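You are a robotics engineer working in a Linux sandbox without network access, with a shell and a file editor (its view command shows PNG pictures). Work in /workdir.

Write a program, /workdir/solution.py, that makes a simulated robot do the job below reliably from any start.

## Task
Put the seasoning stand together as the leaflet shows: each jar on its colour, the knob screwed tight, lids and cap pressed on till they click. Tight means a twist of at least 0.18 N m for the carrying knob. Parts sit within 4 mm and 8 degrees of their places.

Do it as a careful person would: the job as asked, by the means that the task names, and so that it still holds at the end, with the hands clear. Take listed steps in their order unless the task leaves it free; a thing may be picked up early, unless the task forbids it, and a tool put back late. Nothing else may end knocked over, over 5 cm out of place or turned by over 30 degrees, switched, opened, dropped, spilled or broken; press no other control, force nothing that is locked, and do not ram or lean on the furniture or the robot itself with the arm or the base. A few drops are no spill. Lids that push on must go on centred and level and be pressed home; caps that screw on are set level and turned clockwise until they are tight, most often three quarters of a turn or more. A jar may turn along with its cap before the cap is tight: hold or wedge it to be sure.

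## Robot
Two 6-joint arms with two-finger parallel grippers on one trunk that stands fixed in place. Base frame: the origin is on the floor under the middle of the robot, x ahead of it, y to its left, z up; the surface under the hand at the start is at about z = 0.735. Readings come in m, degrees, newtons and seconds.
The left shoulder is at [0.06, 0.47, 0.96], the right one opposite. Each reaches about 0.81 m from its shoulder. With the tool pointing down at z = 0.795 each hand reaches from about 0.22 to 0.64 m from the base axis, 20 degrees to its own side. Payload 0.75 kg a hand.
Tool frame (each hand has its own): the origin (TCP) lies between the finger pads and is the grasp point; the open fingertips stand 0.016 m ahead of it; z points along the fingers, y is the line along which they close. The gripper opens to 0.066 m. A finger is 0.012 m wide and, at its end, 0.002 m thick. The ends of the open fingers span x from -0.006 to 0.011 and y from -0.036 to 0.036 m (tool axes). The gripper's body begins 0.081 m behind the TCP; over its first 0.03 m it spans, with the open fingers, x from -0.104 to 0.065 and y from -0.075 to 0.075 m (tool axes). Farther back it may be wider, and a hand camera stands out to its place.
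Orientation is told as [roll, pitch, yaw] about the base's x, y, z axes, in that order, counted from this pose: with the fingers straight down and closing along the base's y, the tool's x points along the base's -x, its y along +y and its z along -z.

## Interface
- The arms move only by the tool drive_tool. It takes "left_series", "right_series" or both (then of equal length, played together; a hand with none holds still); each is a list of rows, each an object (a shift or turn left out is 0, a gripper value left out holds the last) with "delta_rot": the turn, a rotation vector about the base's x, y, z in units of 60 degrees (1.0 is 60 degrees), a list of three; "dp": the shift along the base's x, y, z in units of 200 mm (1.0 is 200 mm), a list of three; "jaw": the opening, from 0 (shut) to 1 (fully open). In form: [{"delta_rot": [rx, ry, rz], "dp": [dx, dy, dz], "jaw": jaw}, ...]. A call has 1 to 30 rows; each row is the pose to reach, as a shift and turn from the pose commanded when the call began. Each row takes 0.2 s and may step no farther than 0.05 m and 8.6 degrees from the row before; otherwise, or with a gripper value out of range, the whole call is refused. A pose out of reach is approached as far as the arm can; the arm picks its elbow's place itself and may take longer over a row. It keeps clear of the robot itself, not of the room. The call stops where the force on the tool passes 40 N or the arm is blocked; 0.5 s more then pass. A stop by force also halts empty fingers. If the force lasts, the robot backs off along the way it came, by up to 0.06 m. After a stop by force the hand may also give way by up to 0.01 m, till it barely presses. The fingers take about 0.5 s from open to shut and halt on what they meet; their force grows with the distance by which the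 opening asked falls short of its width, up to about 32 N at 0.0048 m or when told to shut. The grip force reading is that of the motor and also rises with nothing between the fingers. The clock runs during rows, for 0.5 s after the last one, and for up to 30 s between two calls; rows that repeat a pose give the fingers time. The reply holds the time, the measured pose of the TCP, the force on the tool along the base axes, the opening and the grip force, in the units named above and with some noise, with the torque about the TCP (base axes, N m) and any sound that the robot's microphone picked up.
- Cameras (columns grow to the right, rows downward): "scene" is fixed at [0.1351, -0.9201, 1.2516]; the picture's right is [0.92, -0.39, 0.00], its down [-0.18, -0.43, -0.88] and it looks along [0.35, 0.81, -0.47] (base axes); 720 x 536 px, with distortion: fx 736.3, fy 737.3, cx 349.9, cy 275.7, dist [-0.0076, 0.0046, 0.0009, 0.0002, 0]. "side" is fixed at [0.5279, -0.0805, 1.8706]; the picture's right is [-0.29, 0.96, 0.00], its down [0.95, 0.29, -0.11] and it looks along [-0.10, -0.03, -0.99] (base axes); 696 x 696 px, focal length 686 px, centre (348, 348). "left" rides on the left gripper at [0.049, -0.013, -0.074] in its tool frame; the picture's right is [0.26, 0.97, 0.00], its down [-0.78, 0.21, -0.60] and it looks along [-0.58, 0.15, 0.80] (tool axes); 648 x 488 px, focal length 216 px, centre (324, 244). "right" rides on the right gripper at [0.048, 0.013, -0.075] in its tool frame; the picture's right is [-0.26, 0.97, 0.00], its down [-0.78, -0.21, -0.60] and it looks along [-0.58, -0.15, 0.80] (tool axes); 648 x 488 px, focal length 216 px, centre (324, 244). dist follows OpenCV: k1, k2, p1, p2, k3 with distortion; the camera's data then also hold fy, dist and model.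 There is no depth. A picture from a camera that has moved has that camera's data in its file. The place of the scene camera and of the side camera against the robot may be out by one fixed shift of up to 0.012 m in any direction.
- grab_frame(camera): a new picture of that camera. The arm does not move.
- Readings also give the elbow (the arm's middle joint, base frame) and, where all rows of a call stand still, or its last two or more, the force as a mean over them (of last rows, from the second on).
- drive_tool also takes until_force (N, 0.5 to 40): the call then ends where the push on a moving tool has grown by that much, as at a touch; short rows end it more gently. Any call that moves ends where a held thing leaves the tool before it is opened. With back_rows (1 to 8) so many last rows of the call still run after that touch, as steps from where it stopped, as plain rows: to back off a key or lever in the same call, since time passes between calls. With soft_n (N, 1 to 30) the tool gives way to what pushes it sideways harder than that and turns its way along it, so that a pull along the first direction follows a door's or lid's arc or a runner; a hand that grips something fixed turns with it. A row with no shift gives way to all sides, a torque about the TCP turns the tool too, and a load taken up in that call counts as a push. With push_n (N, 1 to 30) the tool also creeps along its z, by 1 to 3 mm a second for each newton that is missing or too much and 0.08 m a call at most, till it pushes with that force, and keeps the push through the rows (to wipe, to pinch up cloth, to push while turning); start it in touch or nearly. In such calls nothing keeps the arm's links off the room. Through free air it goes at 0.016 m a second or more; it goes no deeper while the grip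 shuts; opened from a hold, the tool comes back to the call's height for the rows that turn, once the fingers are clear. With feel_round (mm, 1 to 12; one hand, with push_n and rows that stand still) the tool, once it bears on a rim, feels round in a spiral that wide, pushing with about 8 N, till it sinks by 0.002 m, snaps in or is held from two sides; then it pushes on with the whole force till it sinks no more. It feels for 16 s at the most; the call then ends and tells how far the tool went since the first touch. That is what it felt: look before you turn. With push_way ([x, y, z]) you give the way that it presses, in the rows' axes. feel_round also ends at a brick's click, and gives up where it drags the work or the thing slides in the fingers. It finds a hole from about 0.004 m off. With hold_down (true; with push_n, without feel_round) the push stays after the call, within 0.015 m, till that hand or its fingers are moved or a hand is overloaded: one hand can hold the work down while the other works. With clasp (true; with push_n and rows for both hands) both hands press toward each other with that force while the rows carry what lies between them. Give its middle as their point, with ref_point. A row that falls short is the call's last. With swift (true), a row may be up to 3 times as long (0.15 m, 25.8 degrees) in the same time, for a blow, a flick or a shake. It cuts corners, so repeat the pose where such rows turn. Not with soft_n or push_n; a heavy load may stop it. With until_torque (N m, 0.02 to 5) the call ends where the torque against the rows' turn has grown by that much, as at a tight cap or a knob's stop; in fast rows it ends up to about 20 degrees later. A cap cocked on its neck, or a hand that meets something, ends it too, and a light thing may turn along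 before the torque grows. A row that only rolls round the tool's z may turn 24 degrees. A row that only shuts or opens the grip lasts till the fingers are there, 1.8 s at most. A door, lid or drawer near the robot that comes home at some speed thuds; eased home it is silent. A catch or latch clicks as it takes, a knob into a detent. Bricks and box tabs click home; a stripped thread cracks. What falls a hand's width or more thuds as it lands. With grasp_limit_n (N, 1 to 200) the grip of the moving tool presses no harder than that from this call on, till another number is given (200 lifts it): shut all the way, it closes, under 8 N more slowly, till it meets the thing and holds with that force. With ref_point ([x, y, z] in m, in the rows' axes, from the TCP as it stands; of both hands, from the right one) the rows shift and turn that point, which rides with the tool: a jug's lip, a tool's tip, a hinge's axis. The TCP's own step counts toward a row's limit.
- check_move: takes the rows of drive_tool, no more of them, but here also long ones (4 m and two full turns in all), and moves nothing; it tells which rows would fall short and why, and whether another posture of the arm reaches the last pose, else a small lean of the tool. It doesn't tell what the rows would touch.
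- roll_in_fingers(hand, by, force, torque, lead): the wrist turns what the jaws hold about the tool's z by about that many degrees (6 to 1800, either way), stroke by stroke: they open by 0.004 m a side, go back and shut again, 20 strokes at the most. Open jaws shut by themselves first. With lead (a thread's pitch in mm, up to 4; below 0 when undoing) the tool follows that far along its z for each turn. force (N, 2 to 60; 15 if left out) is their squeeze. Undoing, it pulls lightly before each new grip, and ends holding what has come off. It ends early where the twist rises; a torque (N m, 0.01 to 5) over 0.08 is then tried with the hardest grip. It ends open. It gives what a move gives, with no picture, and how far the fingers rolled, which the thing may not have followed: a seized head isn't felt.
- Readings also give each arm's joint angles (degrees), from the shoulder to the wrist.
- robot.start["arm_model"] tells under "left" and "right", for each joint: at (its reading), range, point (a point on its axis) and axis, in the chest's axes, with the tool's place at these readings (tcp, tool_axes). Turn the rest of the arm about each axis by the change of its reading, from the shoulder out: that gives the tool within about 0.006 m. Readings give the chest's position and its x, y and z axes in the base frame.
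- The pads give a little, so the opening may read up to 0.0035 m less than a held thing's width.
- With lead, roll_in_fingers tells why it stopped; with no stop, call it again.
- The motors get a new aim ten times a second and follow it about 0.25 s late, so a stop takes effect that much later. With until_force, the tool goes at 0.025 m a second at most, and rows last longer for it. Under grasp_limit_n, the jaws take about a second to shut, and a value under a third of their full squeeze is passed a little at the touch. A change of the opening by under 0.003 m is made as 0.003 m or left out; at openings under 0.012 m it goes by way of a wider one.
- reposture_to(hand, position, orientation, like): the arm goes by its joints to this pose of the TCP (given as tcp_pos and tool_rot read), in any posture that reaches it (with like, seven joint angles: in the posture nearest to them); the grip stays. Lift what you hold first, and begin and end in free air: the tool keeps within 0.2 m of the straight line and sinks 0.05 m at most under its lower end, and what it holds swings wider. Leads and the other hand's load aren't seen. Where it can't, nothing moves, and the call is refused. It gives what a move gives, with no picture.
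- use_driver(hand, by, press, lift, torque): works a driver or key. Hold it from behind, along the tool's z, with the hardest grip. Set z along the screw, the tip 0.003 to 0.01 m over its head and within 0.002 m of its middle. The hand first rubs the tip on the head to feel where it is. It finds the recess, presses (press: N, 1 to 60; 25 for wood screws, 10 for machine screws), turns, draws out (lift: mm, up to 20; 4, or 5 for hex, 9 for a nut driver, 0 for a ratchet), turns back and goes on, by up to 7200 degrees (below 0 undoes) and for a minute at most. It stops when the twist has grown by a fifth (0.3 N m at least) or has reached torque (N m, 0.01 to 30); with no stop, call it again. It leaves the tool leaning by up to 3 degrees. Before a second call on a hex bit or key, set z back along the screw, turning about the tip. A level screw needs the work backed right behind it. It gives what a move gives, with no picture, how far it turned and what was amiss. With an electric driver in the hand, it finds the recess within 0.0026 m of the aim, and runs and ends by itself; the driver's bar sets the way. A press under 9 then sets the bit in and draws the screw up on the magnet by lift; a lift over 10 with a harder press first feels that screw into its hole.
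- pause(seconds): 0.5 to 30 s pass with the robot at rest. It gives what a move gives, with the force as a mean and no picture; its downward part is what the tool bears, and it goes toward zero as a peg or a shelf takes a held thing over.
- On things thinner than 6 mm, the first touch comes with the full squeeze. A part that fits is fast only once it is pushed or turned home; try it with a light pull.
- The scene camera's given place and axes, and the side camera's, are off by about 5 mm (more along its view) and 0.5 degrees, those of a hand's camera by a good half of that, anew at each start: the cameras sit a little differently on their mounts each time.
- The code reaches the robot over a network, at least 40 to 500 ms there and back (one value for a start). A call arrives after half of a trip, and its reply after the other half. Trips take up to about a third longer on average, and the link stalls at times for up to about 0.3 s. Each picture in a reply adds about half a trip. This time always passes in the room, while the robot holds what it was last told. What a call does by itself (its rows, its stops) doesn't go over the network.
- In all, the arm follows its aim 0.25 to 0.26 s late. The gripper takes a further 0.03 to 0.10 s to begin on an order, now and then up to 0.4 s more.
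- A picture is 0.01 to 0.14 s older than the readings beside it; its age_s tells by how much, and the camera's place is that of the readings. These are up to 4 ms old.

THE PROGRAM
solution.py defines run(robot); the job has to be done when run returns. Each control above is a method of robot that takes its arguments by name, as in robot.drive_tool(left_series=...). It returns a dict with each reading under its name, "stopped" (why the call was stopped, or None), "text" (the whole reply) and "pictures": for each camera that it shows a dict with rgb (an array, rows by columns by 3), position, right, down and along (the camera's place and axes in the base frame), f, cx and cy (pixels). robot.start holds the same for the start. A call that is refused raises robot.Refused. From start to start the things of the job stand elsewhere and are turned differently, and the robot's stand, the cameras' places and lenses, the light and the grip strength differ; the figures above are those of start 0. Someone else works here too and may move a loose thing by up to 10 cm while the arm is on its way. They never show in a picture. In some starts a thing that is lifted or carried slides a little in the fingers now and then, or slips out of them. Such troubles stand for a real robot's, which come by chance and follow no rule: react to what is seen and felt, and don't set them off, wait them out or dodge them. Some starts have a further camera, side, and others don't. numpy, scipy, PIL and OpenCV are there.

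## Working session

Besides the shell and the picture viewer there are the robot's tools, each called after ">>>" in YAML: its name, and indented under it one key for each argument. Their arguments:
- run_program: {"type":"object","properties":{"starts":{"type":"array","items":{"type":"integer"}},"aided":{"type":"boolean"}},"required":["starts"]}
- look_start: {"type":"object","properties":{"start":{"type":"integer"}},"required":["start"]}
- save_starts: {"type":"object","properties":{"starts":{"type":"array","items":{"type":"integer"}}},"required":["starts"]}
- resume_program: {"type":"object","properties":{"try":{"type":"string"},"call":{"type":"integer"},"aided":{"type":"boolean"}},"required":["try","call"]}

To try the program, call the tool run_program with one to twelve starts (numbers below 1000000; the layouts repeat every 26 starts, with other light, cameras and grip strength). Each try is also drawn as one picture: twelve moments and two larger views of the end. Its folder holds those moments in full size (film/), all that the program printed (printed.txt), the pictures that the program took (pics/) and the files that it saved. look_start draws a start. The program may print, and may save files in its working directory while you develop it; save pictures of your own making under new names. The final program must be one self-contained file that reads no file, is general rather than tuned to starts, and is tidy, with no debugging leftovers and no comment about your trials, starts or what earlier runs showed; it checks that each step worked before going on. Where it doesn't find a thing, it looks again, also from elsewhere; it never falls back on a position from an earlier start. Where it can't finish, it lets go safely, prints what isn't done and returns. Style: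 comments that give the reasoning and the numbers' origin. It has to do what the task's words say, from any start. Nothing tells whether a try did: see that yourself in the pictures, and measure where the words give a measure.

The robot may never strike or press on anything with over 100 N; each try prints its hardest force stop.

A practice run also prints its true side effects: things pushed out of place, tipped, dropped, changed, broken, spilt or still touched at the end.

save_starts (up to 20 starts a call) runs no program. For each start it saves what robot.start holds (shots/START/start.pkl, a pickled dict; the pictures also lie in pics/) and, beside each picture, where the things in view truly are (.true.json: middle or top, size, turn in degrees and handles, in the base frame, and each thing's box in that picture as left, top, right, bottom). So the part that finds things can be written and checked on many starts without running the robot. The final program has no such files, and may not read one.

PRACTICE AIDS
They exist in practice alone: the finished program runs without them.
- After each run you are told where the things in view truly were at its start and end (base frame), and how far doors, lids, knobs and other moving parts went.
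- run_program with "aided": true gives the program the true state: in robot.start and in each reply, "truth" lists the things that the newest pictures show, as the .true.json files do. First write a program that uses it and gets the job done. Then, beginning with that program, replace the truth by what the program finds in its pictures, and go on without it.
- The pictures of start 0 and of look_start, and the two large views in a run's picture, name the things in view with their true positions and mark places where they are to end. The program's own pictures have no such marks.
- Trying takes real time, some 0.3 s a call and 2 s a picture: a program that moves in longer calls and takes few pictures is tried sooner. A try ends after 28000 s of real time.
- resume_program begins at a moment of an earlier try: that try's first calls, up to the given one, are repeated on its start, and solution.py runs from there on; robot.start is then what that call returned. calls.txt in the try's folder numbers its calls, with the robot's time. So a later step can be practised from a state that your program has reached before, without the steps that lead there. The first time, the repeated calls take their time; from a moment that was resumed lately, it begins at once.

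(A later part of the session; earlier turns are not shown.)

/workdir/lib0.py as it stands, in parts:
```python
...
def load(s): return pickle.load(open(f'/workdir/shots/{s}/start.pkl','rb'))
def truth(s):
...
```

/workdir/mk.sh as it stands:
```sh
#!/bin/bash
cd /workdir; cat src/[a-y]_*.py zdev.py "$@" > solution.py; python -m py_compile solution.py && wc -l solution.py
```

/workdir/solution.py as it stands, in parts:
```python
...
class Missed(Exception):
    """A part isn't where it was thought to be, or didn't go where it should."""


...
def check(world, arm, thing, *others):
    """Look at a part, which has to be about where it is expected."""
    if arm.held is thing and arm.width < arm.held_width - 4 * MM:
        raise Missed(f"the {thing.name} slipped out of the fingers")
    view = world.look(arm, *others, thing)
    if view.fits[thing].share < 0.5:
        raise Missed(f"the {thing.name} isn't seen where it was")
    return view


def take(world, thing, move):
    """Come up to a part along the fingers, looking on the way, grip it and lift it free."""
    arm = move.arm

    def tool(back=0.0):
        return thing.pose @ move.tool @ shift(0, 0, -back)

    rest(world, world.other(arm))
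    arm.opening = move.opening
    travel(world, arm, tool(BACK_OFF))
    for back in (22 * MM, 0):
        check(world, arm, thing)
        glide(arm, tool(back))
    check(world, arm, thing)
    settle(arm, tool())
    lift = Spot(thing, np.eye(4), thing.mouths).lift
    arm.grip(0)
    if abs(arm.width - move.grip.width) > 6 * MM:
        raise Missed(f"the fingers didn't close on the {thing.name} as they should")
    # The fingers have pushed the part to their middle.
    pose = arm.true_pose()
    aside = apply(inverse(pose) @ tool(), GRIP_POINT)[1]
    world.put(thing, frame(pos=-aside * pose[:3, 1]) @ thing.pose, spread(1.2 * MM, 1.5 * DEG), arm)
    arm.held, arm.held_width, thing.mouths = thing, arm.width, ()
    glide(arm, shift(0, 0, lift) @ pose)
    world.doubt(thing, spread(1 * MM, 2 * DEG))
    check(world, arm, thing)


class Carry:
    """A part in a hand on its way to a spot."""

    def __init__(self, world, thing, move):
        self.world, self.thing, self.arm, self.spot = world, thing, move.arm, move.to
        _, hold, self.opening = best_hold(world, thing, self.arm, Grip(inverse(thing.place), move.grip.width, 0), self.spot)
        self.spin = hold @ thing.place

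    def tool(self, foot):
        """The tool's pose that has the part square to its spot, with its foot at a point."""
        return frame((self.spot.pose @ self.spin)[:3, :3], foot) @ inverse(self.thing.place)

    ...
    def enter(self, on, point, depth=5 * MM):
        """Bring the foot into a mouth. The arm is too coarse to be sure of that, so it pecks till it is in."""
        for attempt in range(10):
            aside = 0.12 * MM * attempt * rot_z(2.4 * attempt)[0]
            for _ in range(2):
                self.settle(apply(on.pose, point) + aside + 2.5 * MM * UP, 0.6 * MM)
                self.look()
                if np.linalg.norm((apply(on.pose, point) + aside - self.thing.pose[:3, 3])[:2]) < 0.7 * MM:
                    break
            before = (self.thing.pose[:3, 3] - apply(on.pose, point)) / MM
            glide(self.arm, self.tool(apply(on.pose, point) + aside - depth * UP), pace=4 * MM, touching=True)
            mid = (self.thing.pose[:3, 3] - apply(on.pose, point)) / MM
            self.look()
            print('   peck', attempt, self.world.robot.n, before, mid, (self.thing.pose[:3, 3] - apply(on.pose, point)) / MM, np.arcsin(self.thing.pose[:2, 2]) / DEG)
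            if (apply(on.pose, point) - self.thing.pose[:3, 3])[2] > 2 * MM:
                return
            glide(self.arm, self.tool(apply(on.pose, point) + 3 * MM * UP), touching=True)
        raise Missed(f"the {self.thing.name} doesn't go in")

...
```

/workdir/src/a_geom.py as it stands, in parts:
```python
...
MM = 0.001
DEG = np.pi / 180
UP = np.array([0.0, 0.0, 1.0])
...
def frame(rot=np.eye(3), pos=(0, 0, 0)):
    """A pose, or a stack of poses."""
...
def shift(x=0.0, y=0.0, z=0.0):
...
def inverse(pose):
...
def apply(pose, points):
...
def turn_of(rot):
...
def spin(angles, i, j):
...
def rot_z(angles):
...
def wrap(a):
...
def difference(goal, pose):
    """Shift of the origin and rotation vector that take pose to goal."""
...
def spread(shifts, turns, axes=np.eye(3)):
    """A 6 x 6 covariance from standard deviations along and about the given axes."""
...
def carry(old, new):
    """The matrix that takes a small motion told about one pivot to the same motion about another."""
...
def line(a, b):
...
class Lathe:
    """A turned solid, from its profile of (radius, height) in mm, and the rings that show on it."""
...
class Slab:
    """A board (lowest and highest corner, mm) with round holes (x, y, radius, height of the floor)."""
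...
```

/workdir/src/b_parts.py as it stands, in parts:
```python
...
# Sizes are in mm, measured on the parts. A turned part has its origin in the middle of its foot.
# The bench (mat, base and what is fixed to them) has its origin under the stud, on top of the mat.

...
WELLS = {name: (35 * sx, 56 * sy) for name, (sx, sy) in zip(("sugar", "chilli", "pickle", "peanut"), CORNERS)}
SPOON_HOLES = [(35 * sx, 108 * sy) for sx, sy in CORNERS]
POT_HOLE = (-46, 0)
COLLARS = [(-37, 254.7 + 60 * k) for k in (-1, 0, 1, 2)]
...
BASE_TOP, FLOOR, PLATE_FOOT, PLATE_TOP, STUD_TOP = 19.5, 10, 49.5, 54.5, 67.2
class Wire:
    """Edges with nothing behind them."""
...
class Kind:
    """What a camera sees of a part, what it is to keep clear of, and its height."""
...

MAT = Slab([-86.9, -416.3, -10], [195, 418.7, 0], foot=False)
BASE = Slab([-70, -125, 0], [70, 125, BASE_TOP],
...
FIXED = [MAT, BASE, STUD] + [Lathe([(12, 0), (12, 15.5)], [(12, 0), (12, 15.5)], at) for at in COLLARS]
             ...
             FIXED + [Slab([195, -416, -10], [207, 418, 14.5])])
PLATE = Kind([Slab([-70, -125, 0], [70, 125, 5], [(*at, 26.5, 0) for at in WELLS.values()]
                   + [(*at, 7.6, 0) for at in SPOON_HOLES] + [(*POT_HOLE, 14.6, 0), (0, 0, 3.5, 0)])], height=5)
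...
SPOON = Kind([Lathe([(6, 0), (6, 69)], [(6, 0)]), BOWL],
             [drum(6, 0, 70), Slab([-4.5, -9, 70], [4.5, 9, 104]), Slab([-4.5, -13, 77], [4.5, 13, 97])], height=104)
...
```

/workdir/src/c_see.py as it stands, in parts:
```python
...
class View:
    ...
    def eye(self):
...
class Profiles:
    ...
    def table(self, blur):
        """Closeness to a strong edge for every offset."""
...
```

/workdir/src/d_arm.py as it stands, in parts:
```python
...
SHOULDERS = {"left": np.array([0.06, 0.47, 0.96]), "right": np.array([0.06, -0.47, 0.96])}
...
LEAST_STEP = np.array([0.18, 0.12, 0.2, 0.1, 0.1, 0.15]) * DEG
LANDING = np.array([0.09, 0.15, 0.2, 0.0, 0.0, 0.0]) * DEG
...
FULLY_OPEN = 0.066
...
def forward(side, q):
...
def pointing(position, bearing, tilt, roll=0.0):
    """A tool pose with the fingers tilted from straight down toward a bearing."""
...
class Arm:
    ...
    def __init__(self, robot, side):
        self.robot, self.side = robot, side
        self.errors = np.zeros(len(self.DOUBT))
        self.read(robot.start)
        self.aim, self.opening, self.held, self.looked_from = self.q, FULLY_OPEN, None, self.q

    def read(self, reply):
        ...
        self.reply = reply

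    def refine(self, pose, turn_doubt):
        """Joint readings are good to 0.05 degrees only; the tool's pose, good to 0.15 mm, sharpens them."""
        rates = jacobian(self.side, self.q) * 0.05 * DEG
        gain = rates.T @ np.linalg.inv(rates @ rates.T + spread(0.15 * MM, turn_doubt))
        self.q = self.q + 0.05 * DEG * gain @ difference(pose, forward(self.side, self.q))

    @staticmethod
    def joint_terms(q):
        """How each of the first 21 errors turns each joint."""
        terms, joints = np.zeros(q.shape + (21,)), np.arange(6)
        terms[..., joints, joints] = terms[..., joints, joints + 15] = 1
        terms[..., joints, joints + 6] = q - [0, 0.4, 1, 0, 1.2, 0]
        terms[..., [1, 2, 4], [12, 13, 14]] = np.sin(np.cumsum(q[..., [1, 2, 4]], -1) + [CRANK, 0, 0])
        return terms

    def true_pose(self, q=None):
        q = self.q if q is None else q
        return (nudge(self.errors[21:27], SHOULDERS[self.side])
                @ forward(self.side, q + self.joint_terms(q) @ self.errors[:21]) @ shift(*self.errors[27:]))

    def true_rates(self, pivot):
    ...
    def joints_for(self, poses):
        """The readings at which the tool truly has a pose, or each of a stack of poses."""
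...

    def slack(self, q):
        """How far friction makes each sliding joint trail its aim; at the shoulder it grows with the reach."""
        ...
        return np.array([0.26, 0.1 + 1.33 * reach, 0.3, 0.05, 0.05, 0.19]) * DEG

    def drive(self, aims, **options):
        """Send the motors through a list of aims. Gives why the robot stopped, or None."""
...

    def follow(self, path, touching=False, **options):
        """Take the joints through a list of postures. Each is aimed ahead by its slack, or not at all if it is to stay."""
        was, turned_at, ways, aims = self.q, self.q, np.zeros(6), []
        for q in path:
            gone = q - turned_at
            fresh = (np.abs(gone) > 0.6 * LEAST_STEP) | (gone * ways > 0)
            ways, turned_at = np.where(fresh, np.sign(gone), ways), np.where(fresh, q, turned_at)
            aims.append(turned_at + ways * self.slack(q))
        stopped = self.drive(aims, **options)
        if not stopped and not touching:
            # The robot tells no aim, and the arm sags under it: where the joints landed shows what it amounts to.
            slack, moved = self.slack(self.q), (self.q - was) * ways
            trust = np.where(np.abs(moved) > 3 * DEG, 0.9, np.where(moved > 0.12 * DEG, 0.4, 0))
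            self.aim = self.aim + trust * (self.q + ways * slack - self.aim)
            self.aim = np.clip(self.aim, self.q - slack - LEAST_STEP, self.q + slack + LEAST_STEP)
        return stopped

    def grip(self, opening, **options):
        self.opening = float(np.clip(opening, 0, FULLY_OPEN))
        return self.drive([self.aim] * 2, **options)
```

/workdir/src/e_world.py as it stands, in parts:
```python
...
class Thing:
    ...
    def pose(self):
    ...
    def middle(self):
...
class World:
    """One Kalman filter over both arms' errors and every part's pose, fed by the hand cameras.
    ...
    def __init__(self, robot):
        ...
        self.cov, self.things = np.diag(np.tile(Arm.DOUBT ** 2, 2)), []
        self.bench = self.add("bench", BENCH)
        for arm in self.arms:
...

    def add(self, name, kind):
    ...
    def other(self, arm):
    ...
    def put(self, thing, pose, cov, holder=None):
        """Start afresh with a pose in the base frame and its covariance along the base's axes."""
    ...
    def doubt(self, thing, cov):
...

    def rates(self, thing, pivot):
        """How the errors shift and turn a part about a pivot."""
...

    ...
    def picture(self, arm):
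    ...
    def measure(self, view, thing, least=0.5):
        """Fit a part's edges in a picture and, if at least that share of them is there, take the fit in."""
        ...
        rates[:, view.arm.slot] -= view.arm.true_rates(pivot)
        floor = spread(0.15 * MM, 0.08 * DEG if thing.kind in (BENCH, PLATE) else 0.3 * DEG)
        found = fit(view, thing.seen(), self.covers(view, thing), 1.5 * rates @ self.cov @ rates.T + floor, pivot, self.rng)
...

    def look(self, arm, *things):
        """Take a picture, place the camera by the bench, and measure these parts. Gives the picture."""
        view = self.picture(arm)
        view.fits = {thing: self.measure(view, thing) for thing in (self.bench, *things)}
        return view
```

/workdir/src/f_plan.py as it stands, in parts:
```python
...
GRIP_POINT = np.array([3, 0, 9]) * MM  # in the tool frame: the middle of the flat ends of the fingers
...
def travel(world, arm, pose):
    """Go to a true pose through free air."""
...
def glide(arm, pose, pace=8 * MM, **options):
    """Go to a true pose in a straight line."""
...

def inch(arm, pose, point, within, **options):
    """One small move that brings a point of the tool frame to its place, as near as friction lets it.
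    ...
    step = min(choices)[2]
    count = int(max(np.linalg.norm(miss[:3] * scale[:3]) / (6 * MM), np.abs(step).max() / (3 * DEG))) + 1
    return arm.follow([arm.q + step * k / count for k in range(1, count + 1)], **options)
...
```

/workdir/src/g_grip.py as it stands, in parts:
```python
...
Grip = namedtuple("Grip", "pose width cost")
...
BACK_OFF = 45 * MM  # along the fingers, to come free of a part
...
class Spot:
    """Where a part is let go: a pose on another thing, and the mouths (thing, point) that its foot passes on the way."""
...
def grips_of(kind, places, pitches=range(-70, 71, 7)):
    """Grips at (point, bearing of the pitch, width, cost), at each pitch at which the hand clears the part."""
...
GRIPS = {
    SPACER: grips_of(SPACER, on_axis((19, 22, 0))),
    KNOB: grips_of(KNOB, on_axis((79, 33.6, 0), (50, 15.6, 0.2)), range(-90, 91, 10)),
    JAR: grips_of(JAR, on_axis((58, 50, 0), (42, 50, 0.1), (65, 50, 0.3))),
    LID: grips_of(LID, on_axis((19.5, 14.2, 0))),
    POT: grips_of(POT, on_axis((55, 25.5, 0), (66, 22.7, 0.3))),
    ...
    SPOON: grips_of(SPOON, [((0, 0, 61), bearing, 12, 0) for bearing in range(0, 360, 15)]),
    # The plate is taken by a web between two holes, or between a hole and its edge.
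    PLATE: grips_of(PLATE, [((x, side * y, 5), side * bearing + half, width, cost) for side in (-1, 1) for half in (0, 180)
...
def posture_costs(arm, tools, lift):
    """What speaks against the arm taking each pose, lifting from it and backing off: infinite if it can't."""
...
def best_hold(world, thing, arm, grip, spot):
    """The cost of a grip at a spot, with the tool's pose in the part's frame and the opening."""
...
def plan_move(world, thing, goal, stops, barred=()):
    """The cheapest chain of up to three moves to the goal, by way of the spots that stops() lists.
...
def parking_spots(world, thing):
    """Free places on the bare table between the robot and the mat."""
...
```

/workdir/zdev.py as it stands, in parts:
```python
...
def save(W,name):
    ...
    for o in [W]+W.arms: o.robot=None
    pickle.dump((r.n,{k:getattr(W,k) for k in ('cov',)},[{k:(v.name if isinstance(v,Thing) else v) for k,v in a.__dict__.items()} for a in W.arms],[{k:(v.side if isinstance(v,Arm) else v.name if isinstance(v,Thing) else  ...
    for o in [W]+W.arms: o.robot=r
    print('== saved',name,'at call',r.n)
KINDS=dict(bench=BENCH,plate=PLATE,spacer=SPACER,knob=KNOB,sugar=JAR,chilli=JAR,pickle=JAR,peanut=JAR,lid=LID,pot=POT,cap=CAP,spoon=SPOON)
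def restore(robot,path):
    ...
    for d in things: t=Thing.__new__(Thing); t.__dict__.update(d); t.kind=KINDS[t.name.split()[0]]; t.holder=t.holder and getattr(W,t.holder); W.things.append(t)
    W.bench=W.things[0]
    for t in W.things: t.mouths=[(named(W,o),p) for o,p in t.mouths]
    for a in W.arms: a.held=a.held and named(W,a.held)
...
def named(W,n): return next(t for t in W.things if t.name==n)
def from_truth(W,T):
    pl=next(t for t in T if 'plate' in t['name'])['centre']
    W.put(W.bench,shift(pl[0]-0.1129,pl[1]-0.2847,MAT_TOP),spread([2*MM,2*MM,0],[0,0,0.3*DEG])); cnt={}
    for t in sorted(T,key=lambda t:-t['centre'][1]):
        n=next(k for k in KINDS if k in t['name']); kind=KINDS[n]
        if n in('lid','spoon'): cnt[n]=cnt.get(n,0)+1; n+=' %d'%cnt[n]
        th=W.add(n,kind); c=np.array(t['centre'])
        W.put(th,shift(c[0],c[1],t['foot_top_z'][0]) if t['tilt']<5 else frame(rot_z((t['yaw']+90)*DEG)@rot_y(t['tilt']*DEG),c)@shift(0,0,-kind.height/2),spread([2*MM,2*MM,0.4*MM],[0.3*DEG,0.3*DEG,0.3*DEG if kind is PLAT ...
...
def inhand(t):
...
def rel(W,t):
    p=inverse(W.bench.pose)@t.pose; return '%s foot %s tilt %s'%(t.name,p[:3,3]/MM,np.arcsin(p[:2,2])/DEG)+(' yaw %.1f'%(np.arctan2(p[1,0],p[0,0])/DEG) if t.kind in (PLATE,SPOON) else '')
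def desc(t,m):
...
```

View /workdir/v/a.png

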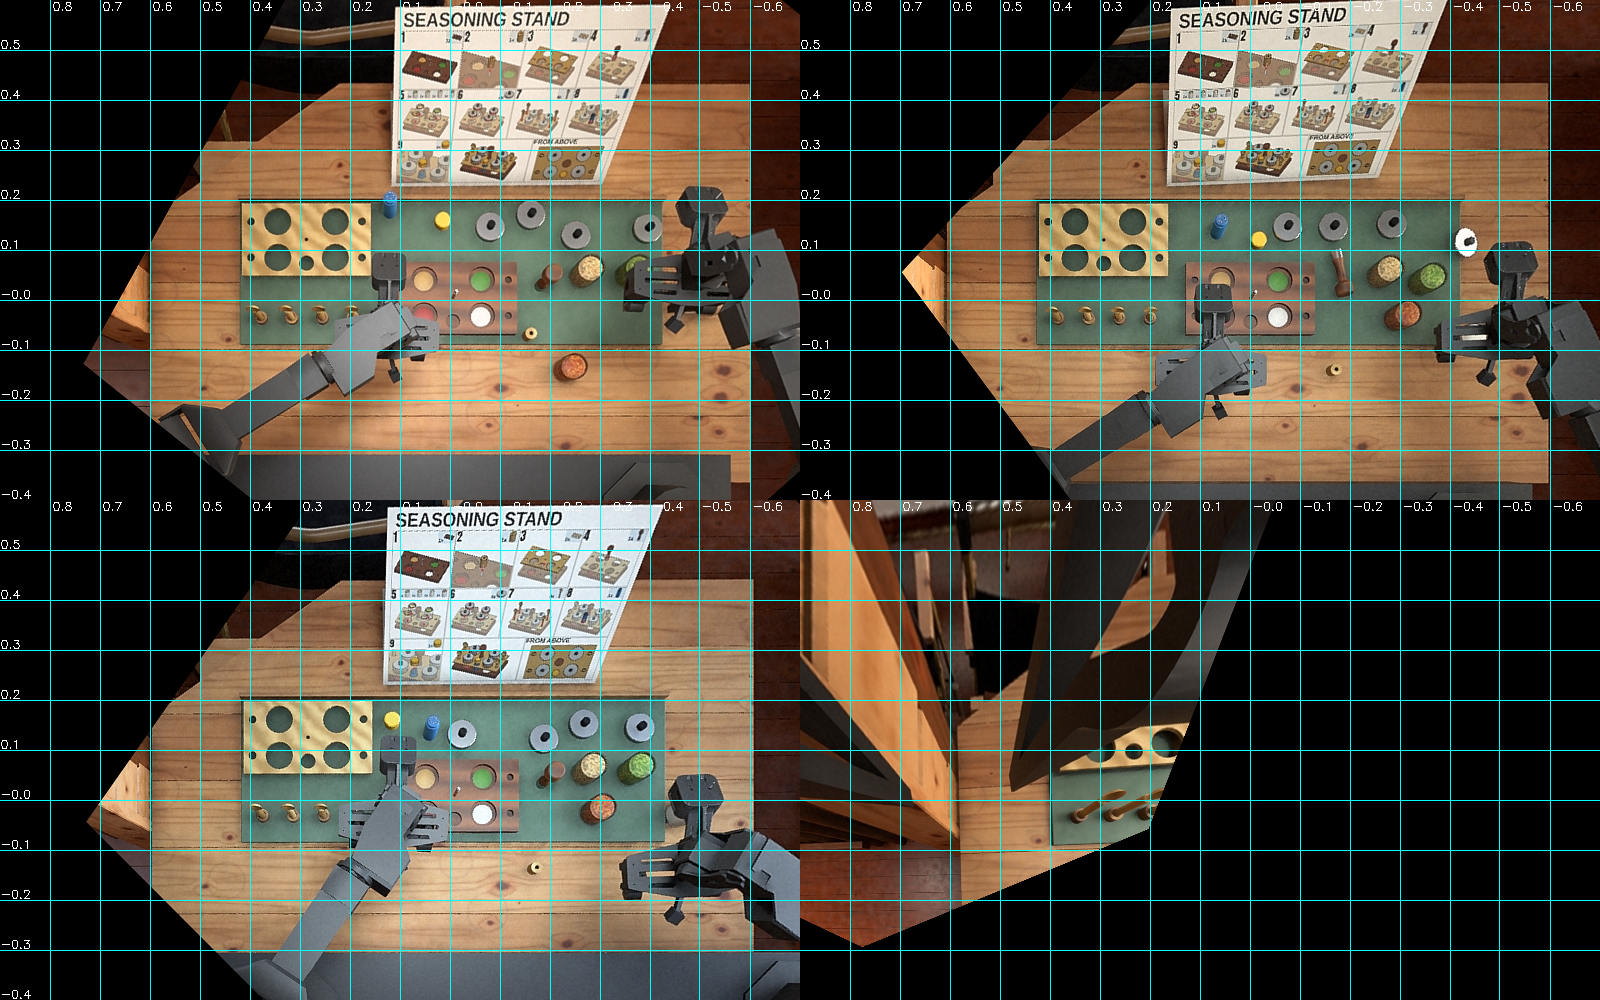

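```bash
cd /workdir && export OMP_NUM_THREADS=1 OPENBLAS_NUM_THREADS=1 && python - <<'E'
def sub(p,*pairs):
    s=open(p).read()
    for a,b in zip(pairs[::2],pairs[1::2]):
        assert a in s,(p,a)
        s=s.replace(a,b)
    open(p,'w').write(s)
open('ed.py','w').write('''def sub(p,*pairs):
    p='/workdir/'+p; s=open(p).read()
    for a,b in zip(pairs[::2],pairs[1::2]):
        assert a in s,(p,a)
        s=s.replace(a,b)
    open(p,'w').write(s)
def between(p,a,b,new):
    p='/workdir/'+p; s=open(p).read(); i=s.index(a); j=s.index(b,i) if b else len(s)
    open(p,'w').write(s[:i]+new+s[j:])
''')
from ed import *
between('src/b_parts.py','MAT = Slab(','PLATE = Kind(','''FIXED = [Slab([-86.9, -416.3, -10], [195, 418.7, 0], foot=False)] + [
    Lathe([(12, 0), (12, 15.5)], [(12, 0), (12, 15.5)], at) for at in COLLARS]
# Also to be kept clear of: the mat's rim, the leaning leaflet (in two steps), the wall at the table's left end.
BENCH = Kind(FIXED + [Wire([line([0.195, -0.4, 0.0145], [0.195, 0.4, 0.0145])])],
             FIXED + [Slab([195, -416, -10], [207, 418, 14.5]), Slab([228, -310, -10], [420, 130, 100]),
                      Slab([265, -310, 100], [420, 130, 300]), Slab([-115, 590, -10], [400, 800, 700])])
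BASE = Kind([Slab([-70, -125, 0], [70, 125, BASE_TOP],
                  [(*at, 25.7, FLOOR) for at in WELLS.values()] + [(*at, 6.7, FLOOR) for at in SPOON_HOLES]
                  + [(*POT_HOLE, 13.75, FLOOR)], [(*at, 18.9, FLOOR) for at in WELLS.values()]),
             Lathe([(3, BASE_TOP), (3, STUD_TOP)], [(3, STUD_TOP)])], height=BASE_TOP)
''')
sub('src/b_parts.py',"# The bench (mat, base and what is fixed to them) has its origin under the stud, on top of the mat.","# The bench (the mat and what is fixed round it) has its origin on the mat, where the base is laid out.")
between('src/d_arm.py','    def slack(self, q):','    def drive(','''    @staticmethod
    def slack(q):
        """How far friction makes a sliding joint trail its aim as a rule; at the shoulder it grows with the reach."""
        reach = np.linalg.norm((forward("left", q)[:3, 3] - SHOULDERS["left"])[:2])
        return np.array([0.26, 0.1 + 1.45 * reach, 0.33, 0.05, 0.05, 0.19]) * DEG

''')
between('src/d_arm.py','    def follow(',None,'''    def follow(self, path, touching=False, **options):
        """Take the joints through a list of postures. Each is aimed ahead by its slack, or not at all if it is to stay."""
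        was, turned_at, ways, aims = self.q, self.q, np.zeros(6), []
        for q in path:
            gone = q - turned_at
            fresh = (np.abs(gone) > 0.6 * LEAST_STEP) | (gone * ways > 0)
            ways, turned_at = np.where(fresh, np.sign(gone), ways), np.where(fresh, q, turned_at)
            aims.append(turned_at + self.play[:, 0] + self.play[:, 1] * ways * self.slack(q))
        stopped = self.drive(aims, **options)
        moved = self.q - was
        self.play_cov[:, 0, 0] += (0.02 * np.linalg.norm(moved) + 0.04 * DEG) ** 2
        if not stopped and not touching:
            # Where the joints landed tells their sag and friction; one that stuck has more than it was given.
            rates = np.c_[np.ones(6), ways * self.slack(self.q)]
            lag = self.aim - self.q + 0.15 * DEG * ways * (np.abs(moved) < 0.07 * DEG) * (LANDING > 0)
            link = np.einsum("ijk,ik->ij", self.play_cov, rates)
            gain = link * (np.abs(ways) / ((link * rates).sum(1) + (0.2 * DEG) ** 2))[:, None]
            self.play = self.play + gain * (lag - (rates * self.play).sum(1))[:, None]
            self.play_cov = self.play_cov - gain[:, :, None] * link[:, None]
        return stopped

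    def grip(self, opening, **options):
        self.opening = float(np.clip(opening, 0, FULLY_OPEN))
        self.play_cov[:, 0, 0] += (0.2 * DEG) ** 2  # the load is about to change
        return self.drive([self.aim] * 2, **options)
''')
sub('src/d_arm.py',"        self.read(robot.start)\n","""        # For each joint: how far it sags from its aim, and its friction as a multiple of the usual.
        self.play, self.play_cov = np.tile([0.0, 1.0], (6, 1)), np.tile(np.diag([0.7 * DEG, 0.15]) ** 2, (6, 1, 1))
        self.read(robot.start)
""")
sub('src/e_world.py','self.bench = self.add("bench", BENCH)','self.bench, self.base, self.plate = self.add("bench", BENCH), self.add("base", BASE), self.add("plate", PLATE)\n        self.stand = [self.base]  # what has been put together so far',
 "    def rates(self, thing, pivot):",'''    def jostle(self, amount):
        """The base lies loose on the mat: a touch may have slid or turned it, with all that is on it."""
        common = np.zeros((len(self.cov), 6))
        for thing in self.stand:
            common[thing.slot] = np.linalg.inv(self.rates(thing, self.base.middle)[:, thing.slot])
        self.cov += common @ spread([amount, amount, 0], [0, 0, amount / 0.1]) @ common.T

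    def rates(self, thing, pivot):''',
 "thing.kind in (BENCH, PLATE)","thing.kind in (BENCH, BASE, PLATE)",
 '''        """Take a picture, place the camera by the bench, and measure these parts. Gives the picture."""
        view = self.picture(arm)
        view.fits = {thing: self.measure(view, thing) for thing in (self.bench, *things)}''',
 '''        """Take a picture, place the camera by the big flat things, and measure these parts. Gives the picture."""
        view = self.picture(arm)
        marks = [thing for thing in (self.base, self.plate, self.bench) if thing not in things and not thing.holder]
        view.fits = {thing: self.measure(view, thing) for thing in (*marks, *things)}''')
sub('src/f_plan.py',"def inch(arm, pose, point, within, **options):","def inch(arm, pose, point, within, pace=6 * MM, **options):","/ (6 * MM), np.abs(step)","/ pace, np.abs(step)")
between('src/g_grip.py',"    # The plate is taken by","}\n",'''    # The plate is taken between a jar's hole and its end: from that far out it can be turned finely on the stud.
    PLATE: grips_of(PLATE, [((x, y, 4), bearing, 42.5, 0) for x in (-35, 35) for y in (-103.7, 103.7)
                            for bearing in (0, 180)], range(-45, 46, 5)),
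''')
sub('zdev.py',"KINDS=dict(bench=BENCH,","KINDS=dict(bench=BENCH,base=BASE,","W.bench=W.things[0]\n","W.bench,W.base,W.plate=W.things[:3]; W.stand=[named(W,n) for n in W.stand]\n","{k:getattr(W,k) for k in ('cov',)}","dict(cov=W.cov,stand=[t.name for t in W.stand])",
 "[0,0,0.3*DEG])); cnt={}","[0,0,0.3*DEG])); W.put(W.base,W.bench.pose,spread([2*MM,2*MM,0],[0,0,0.3*DEG])); cnt={}","th=W.add(n,kind);","th=W.plate if n=='plate' else W.add(n,kind);","next(k for k in KINDS if k in t['name'])","next(k for k in KINDS if k in t['name'] and k!='base')")
E
cat > t2.py <<'E'
from dev import *
exec(open('zdev.py').read())
import lib0,time
def world(s):
    class R: start=lib0.load(s); n=0
    W=World(R); from_truth(W,lib0.truth(s)); return W
def mm(*v): return np.array(v,float)*MM
if __name__=='__main__':
  for s in map(int,sys.argv[1:]):
    W=world(s); t=W.plate; B=W.base; goal=Spot(B,shift(0,0,.0495),[(B,mm(0,0,STUD_TOP))])
    print(s,desc(t,plan_move(W,t,goal,lambda:[])))
    if s==13:
      for g in GRIPS[PLATE]:
        c=[posture_costs(W.left,(sp.pose@g.pose)[None],sp.lift)[0] for sp in (Spot(t,np.eye(4)),goal)]
        if np.isfinite(c).all(): print((apply(g.pose,GRIP_POINT)/MM).round(),round(np.arctan2(g.pose[1,2],g.pose[0,2])/DEG),round(np.arccos(-g.pose[2,2])/DEG),np.array(c),[best_hold(W,t,W.left,g,sp)[0] for sp in (Spot(t,np.eye(4)),goal)])
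      for p in (20,30,40): print(p,[(W.left.joints_for(sp.pose@pointing(mm(-35,103.7,4),0,p*DEG)@shift(*-GRIP_POINT))/DEG).round() for sp in (Spot(t,np.eye(4)),goal)])
E
python t2.py 1 2 7 9 10 13
```

```text
1 plate: left at[-35. 104.   4.] pitch 10 q[-16.  41.  84.   4.  45. -19.] op 58 cost 2.2 to [482. -56. 794.] z1.0
2 plate: left at[-35. 104.   4.] pitch 5 q[-4. 41. 85.  1. 50. -5.] op 58 cost 1.9 to [482.  44. 794.] z1.0
7 plate: left at[-35. 104.   4.] pitch 0 q[ 7. 44. 78. -0. 58.  7.] op 58 cost 1.9 to [482. 144. 794.] z1.0
9 plate: left at[-35. 104.   4.] pitch 15 q[-23.  42.  85.   9.  40. -29.] op 58 cost 2.7 to [ 482. -106.  794.] z1.0
10 plate: left at[-35. 104.   4.] pitch 5 q[-10.  42.  82.   1.  51. -11.] op 58 cost 2.0 to [482.  -6. 794.] z1.0
13 plate: left at[-35. 104.   4.] pitch 20 q[-21.  47.  74.  11.  40. -29.] op 58 cost 6.2 to [ 532. -106.  794.] z1.0
[-35. 104.   4.] 0 20 [0.3 4.2] [np.float64(0.452902565906749), np.float64(4.246304097611515)]
[-35. 104.   4.] 0 25 [0.4 1.4] [inf, np.float64(1.4640752739809986)]
[-35. 104.   4.] 0 30 [0.6 1.1] [inf, np.float64(1.1550866337379093)]
[-35. 104.   4.] 0 35 [1.  1.1] [inf, np.float64(1.1697693531154891)]
[-35. 104.   4.] 0 40 [1.9 1.3] [inf, np.float64(1.316830364965296)]
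[-35. 104.   4.] 0 35 [1.5 1.3] [inf, np.float64(1.3678076044596745)]
[-35. 104.   4.] 0 30 [1.2 1.4] [inf, np.float64(1.401887892725901)]
[-35. 104.   4.] 0 25 [1.1 1.6] [inf, np.float64(1.6467613468750144)]
[-35. 104.   4.] 0 20 [1.2 2.8] [inf, np.float64(2.84672948993208)]
20 [array([-21.,  47.,  74.,  11.,  40., -29.]), array([-52.,  67.,  28.,  16.,  73., -55.])]
30 [array([-23.,  44.,  85.,  26.,  26., -44.]), array([-55.,  60.,  45.,  28.,  60., -66.])]
40 [array([-24.,  43.,  93.,  65.,  17., -83.]), array([-57.,  57.,  55.,  43.,  52., -80.])]
```

```bash
cd /workdir && export OMP_NUM_THREADS=1 OPENBLAS_NUM_THREADS=1 && cat > src/h_hand.py <<'E'


# ---------------------------------------------------------------- taking and setting down

class Missed(Exception):
    """A part isn't where it was thought to be, or didn't go where it should."""


def free_move(world, arm, pose):
    if travel(world, arm, pose):
        raise Missed(f"the {arm.side} hand met something on its way")


def rest(world, arm):
    """Out of the other hand's way, high over the arm's own end of the table."""
    pose = pointing([0.27, world.bench.pose[1, 3] + np.sign(SHOULDERS[arm.side][1]) * 0.38, 0.99], 0, 0)
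    if np.linalg.norm(difference(pose, arm.true_pose())[:3]) > 30 * MM:
        free_move(world, arm, pose)


def pivot_doubt(thing, amount):
    """A held part swings most easily about the line along which the fingers close."""
    tool = thing.holder.true_pose()
    rates = carry(apply(tool, GRIP_POINT), thing.middle)
    return rates @ spread([amount, amount / 3, amount], np.array([1, 3, 1]) * DEG * amount / MM, tool[:3, :3]) @ rates.T


def check(world, arm, thing, *others):
    """Look at a part, which has to be about where it is expected."""
    if arm.held is thing and arm.width < arm.held_width - 4 * MM:
        raise Missed(f"the {thing.name} slipped out of the fingers")
    view = world.look(arm, *others, thing)
    if view.fits[thing].share < 0.5:
        world.doubt(thing, pivot_doubt(thing, 2.5 * MM) if thing.holder else spread(2.5 * MM, 3 * DEG))
        if world.measure(view, thing).share < 0.5:
            raise Missed(f"the {thing.name} isn't seen where it was")
    return view


def take(world, thing, move, lift=None):
    """Come up to a part along the fingers, looking on the way, grip it and lift it free."""
    arm = move.arm

    def tool(back=0.0):
        return thing.pose @ move.tool @ shift(0, 0, -back)

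    rest(world, world.other(arm))
    arm.opening = move.opening
    free_move(world, arm, tool(BACK_OFF))
    for back in (22 * MM, 0):
        check(world, arm, thing)
        glide(arm, tool(back))
    check(world, arm, thing)
    settle(arm, tool())
    lift = Spot(thing, np.eye(4), thing.mouths).lift if lift is None else lift
    arm.grip(0)
    if abs(arm.width - move.grip.width) > 6 * MM:
        raise Missed(f"the fingers didn't close on the {thing.name} as they should")
    # The fingers have pushed the part to their middle.
    pose = arm.true_pose()
    aside = apply(inverse(pose) @ tool(), GRIP_POINT)[1]
    world.put(thing, frame(pos=-aside * pose[:3, 1]) @ thing.pose, spread(0.8 * MM, 1 * DEG), arm)
    arm.held, arm.held_width, thing.mouths = thing, arm.width, ()
    if thing in world.stand:
        world.stand.remove(thing)
    if lift:
        glide(arm, shift(0, 0, lift) @ pose)
    world.doubt(thing, pivot_doubt(thing, 1 * MM))
    check(world, arm, thing)


class Carry:
    """A part in a hand on its way to a spot."""

    def __init__(self, world, thing, move):
        self.world, self.thing, self.arm, self.spot = world, thing, move.arm, move.to
        _, hold, self.opening = best_hold(world, thing, self.arm, Grip(inverse(thing.place), move.grip.width, 0), self.spot)
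        self.spin = hold @ thing.place

    def tool(self, foot):
        """The tool's pose that has the part square to its spot, with its foot at a point."""
        return frame((self.spot.pose @ self.spin)[:3, :3], foot) @ inverse(self.thing.place)

    def look(self, shaken=0.15 * MM):
        self.world.doubt(self.thing, pivot_doubt(self.thing, shaken))
        self.world.jostle(shaken / 2)
        return check(self.world, self.arm, self.thing, *{self.spot.on} - {self.world.bench, self.world.base})

    def settle(self, foot, within, **options):
        return settle(self.arm, self.tool(foot), self.thing.place[:3, 3], np.array([within, within, 1.3 * MM]), **options)

    def sink(self, foot):
        """A small step down, with as few of the big joints as will do."""
        inch(self.arm, self.tool(foot), self.thing.place[:3, 3], np.array([0.5, 0.5, 1.5]) * MM, 2.5 * MM, touching=True)

    def approach(self):
        free_move(self.world, self.arm, self.tool(self.spot.pose[:3, 3] + self.spot.lift * UP))
        self.look(1 * MM)

    def enter(self, on, point):
        """Bring the foot into a mouth. The arm is too coarse to be sure of that, so it pecks till it is in."""
        def off():
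            return self.thing.pose[:3, 3] - apply(on.pose, point)

        for attempt in range(12):
            aside = 0.1 * MM * attempt * rot_z(2.4 * attempt)[0]
            n0 = self.world.robot.n
            for _ in range(3):
                self.settle(apply(on.pose, point) + aside + 2.5 * MM * UP, 0.6 * MM, tries=4)
                if attempt and _ == 0 and np.linalg.norm((off() - aside)[:2]) < 0.7 * MM:
                    break
                self.look()
                if np.linalg.norm((off() - aside)[:2]) < 0.8 * MM:
                    break
            before = off() / MM
            self.sink(apply(on.pose, point) + aside - 4 * MM * UP)
            mid = off() / MM
            if -2.5 * MM < off()[2] < -0.5 * MM:
                self.sink(apply(on.pose, point) + aside - 5.5 * MM * UP)
            self.look(0.7 * MM)
            print('   peck', attempt, self.world.robot.n, self.world.robot.n - n0, before, mid, off() / MM, np.arcsin(self.thing.pose[:2, 2]) / DEG)
            if off()[2] < -2 * MM:
                return
            glide(self.arm, self.tool(apply(on.pose, point) + 3.5 * MM * UP), touching=True)
        raise Missed(f"the {self.thing.name} doesn't go in")

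    def lower(self, foot=None):
        glide(self.arm, self.tool(self.spot.pose[:3, 3] if foot is None else foot), pace=6 * MM, touching=True)

    def let_go(self, fall=0.0):
        arm, thing = self.arm, self.thing
        pose = shift(0, 0, -fall) @ thing.pose
        arm.grip(self.opening)
        self.world.put(thing, pose, spread(1 * MM, 1.5 * DEG))
        self.world.jostle(0.5 * MM)
        arm.held, thing.mouths = None, self.spot.mouths
        glide(arm, arm.true_pose() @ shift(0, 0, -BACK_OFF))
        check(self.world, arm, thing)
E
python - <<'E'
from ed import *
sub('zdev.py',"p=inverse(W.bench.pose)@t.pose;","p=inverse(W.base.pose if t is not W.base else W.bench.pose)@t.pose;","t.kind in (PLATE,SPOON)","t.kind in (PLATE,SPOON,BASE)")
E
cat > xlib.py <<'E'
def mm(*v): return np.array(v,float)*MM
def job(W,t,goal,fall=0,release=True,stops=None):
    m=plan_move(W,t,goal,stops or (lambda:parking_spots(W,t))); print(W.robot.n,desc(t,m))
    take(W,t,m); print('  held',W.robot.n,inhand(t),m.arm.width)
    c=Carry(W,t,m); c.approach()
    if release or m.to is not goal:
        for on,p in m.to.mouths: c.enter(on,p)
        c.lower(); c.let_go(fall if m.to is goal else 0); print('  done',W.robot.n,rel(W,t),'|',rel(W,W.base))
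        if m.to is goal: W.stand.append(t)
    return c if m.to is goal else job(W,t,goal,fall,release,stops)
def begin(R):
    W=World(R); from_truth(W,R.truth); B=W.bench
    for a,sg in ((W.left,-1),(W.right,1)):
        rest(W,W.other(a))
        for p,b in (([0.40,B.pose[1,3]-sg*0.08,0.96],40),([0.40,B.pose[1,3]-sg*0.2,0.93],10)): travel(W,a,pointing(p,sg*b*DEG,5*DEG)); W.look(a)
    return W
E
cat > x3.py <<'E'
def main(R):
    W=begin(R); B=W.base
    stud=[(B,mm(0,0,STUD_TOP))]
    job(W,named(W,'spacer'),Spot(B,shift(*mm(0,0,BASE_TOP+2)),stud),2*MM)
    job(W,named(W,'plate'),Spot(B,shift(*mm(0,0,PLATE_FOOT)),stud))
    save(W,'plate')
    t=named(W,'knob'); c=job(W,t,Spot(B,shift(*mm(0,0,PLATE_TOP)),stud),release=False); a=c.arm
    c.enter(*stud[0]); c.lower(apply(B.pose,mm(0,0,59.5))); c.look(0.7*MM); print(rel(W,t),a.force)
    save(W,'knob')
    T0=inverse(t.place)
    def at(ang,z): return B.pose@shift(0,0,z)@frame(rot_z(ang))@c.spin@T0
    def sweep(a0,a1,z0,z1,**kw):
        n=int(abs(a1-a0)/(6*DEG))+1
        return a.follow(a.joints_for(np.array([at(u,z) for u,z in zip(np.linspace(a0,a1,n+1)[1:],np.linspace(z0,z1,n+1)[1:])])),**kw)
    S=40*DEG; ang=0
    for k in range(8):
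        z=(inverse(B.pose)@t.pose)[2,3]
        st=sweep(ang,-S,z,z-0.5*MM,touching=True,until_torque=0.25); m=a.reply[a.side+'_moment']
        c.look(0.5*MM); print(k,R.n,rel(W,t),'M',m,'F',a.force,'|',rel(W,W.plate),'|',rel(W,B))
        pose=t.pose; ang=wrap(turn_of((inverse(at(0,0))@a.true_pose())[:3,:3])@T0[:3,:3].T[:,2]); z=(inverse(B.pose)@pose)[2,3]
        a.grip(0.046); W.put(t,pose,spread(0.5*MM,0.5*DEG)); a.held=None
        if st: break
        sweep(ang,S,z,z); ang=S; settle(a,at(S,z),within=1.0*MM,tries=3)
        a.grip(0); W.put(t,t.pose@frame(rot_z(0)),spread(0.5*MM,0.5*DEG),a); a.held=t
    if a.held: a.grip(0.046); W.put(t,t.pose,spread(0.5*MM,0.5*DEG)); a.held=None
    glide(a,a.true_pose()@shift(0,0,-BACK_OFF)); W.jostle(MM); W.doubt(W.plate,spread(0.3*MM,[0,0,1*DEG])); check(W,a,t); print(rel(W,t),'|',rel(W,W.plate),'|',rel(W,B)); print(a.play/[DEG,1])
    save(W,'screwed')
E
./mk.sh xlib.py x3.py
```

```text
1366 solution.py
```

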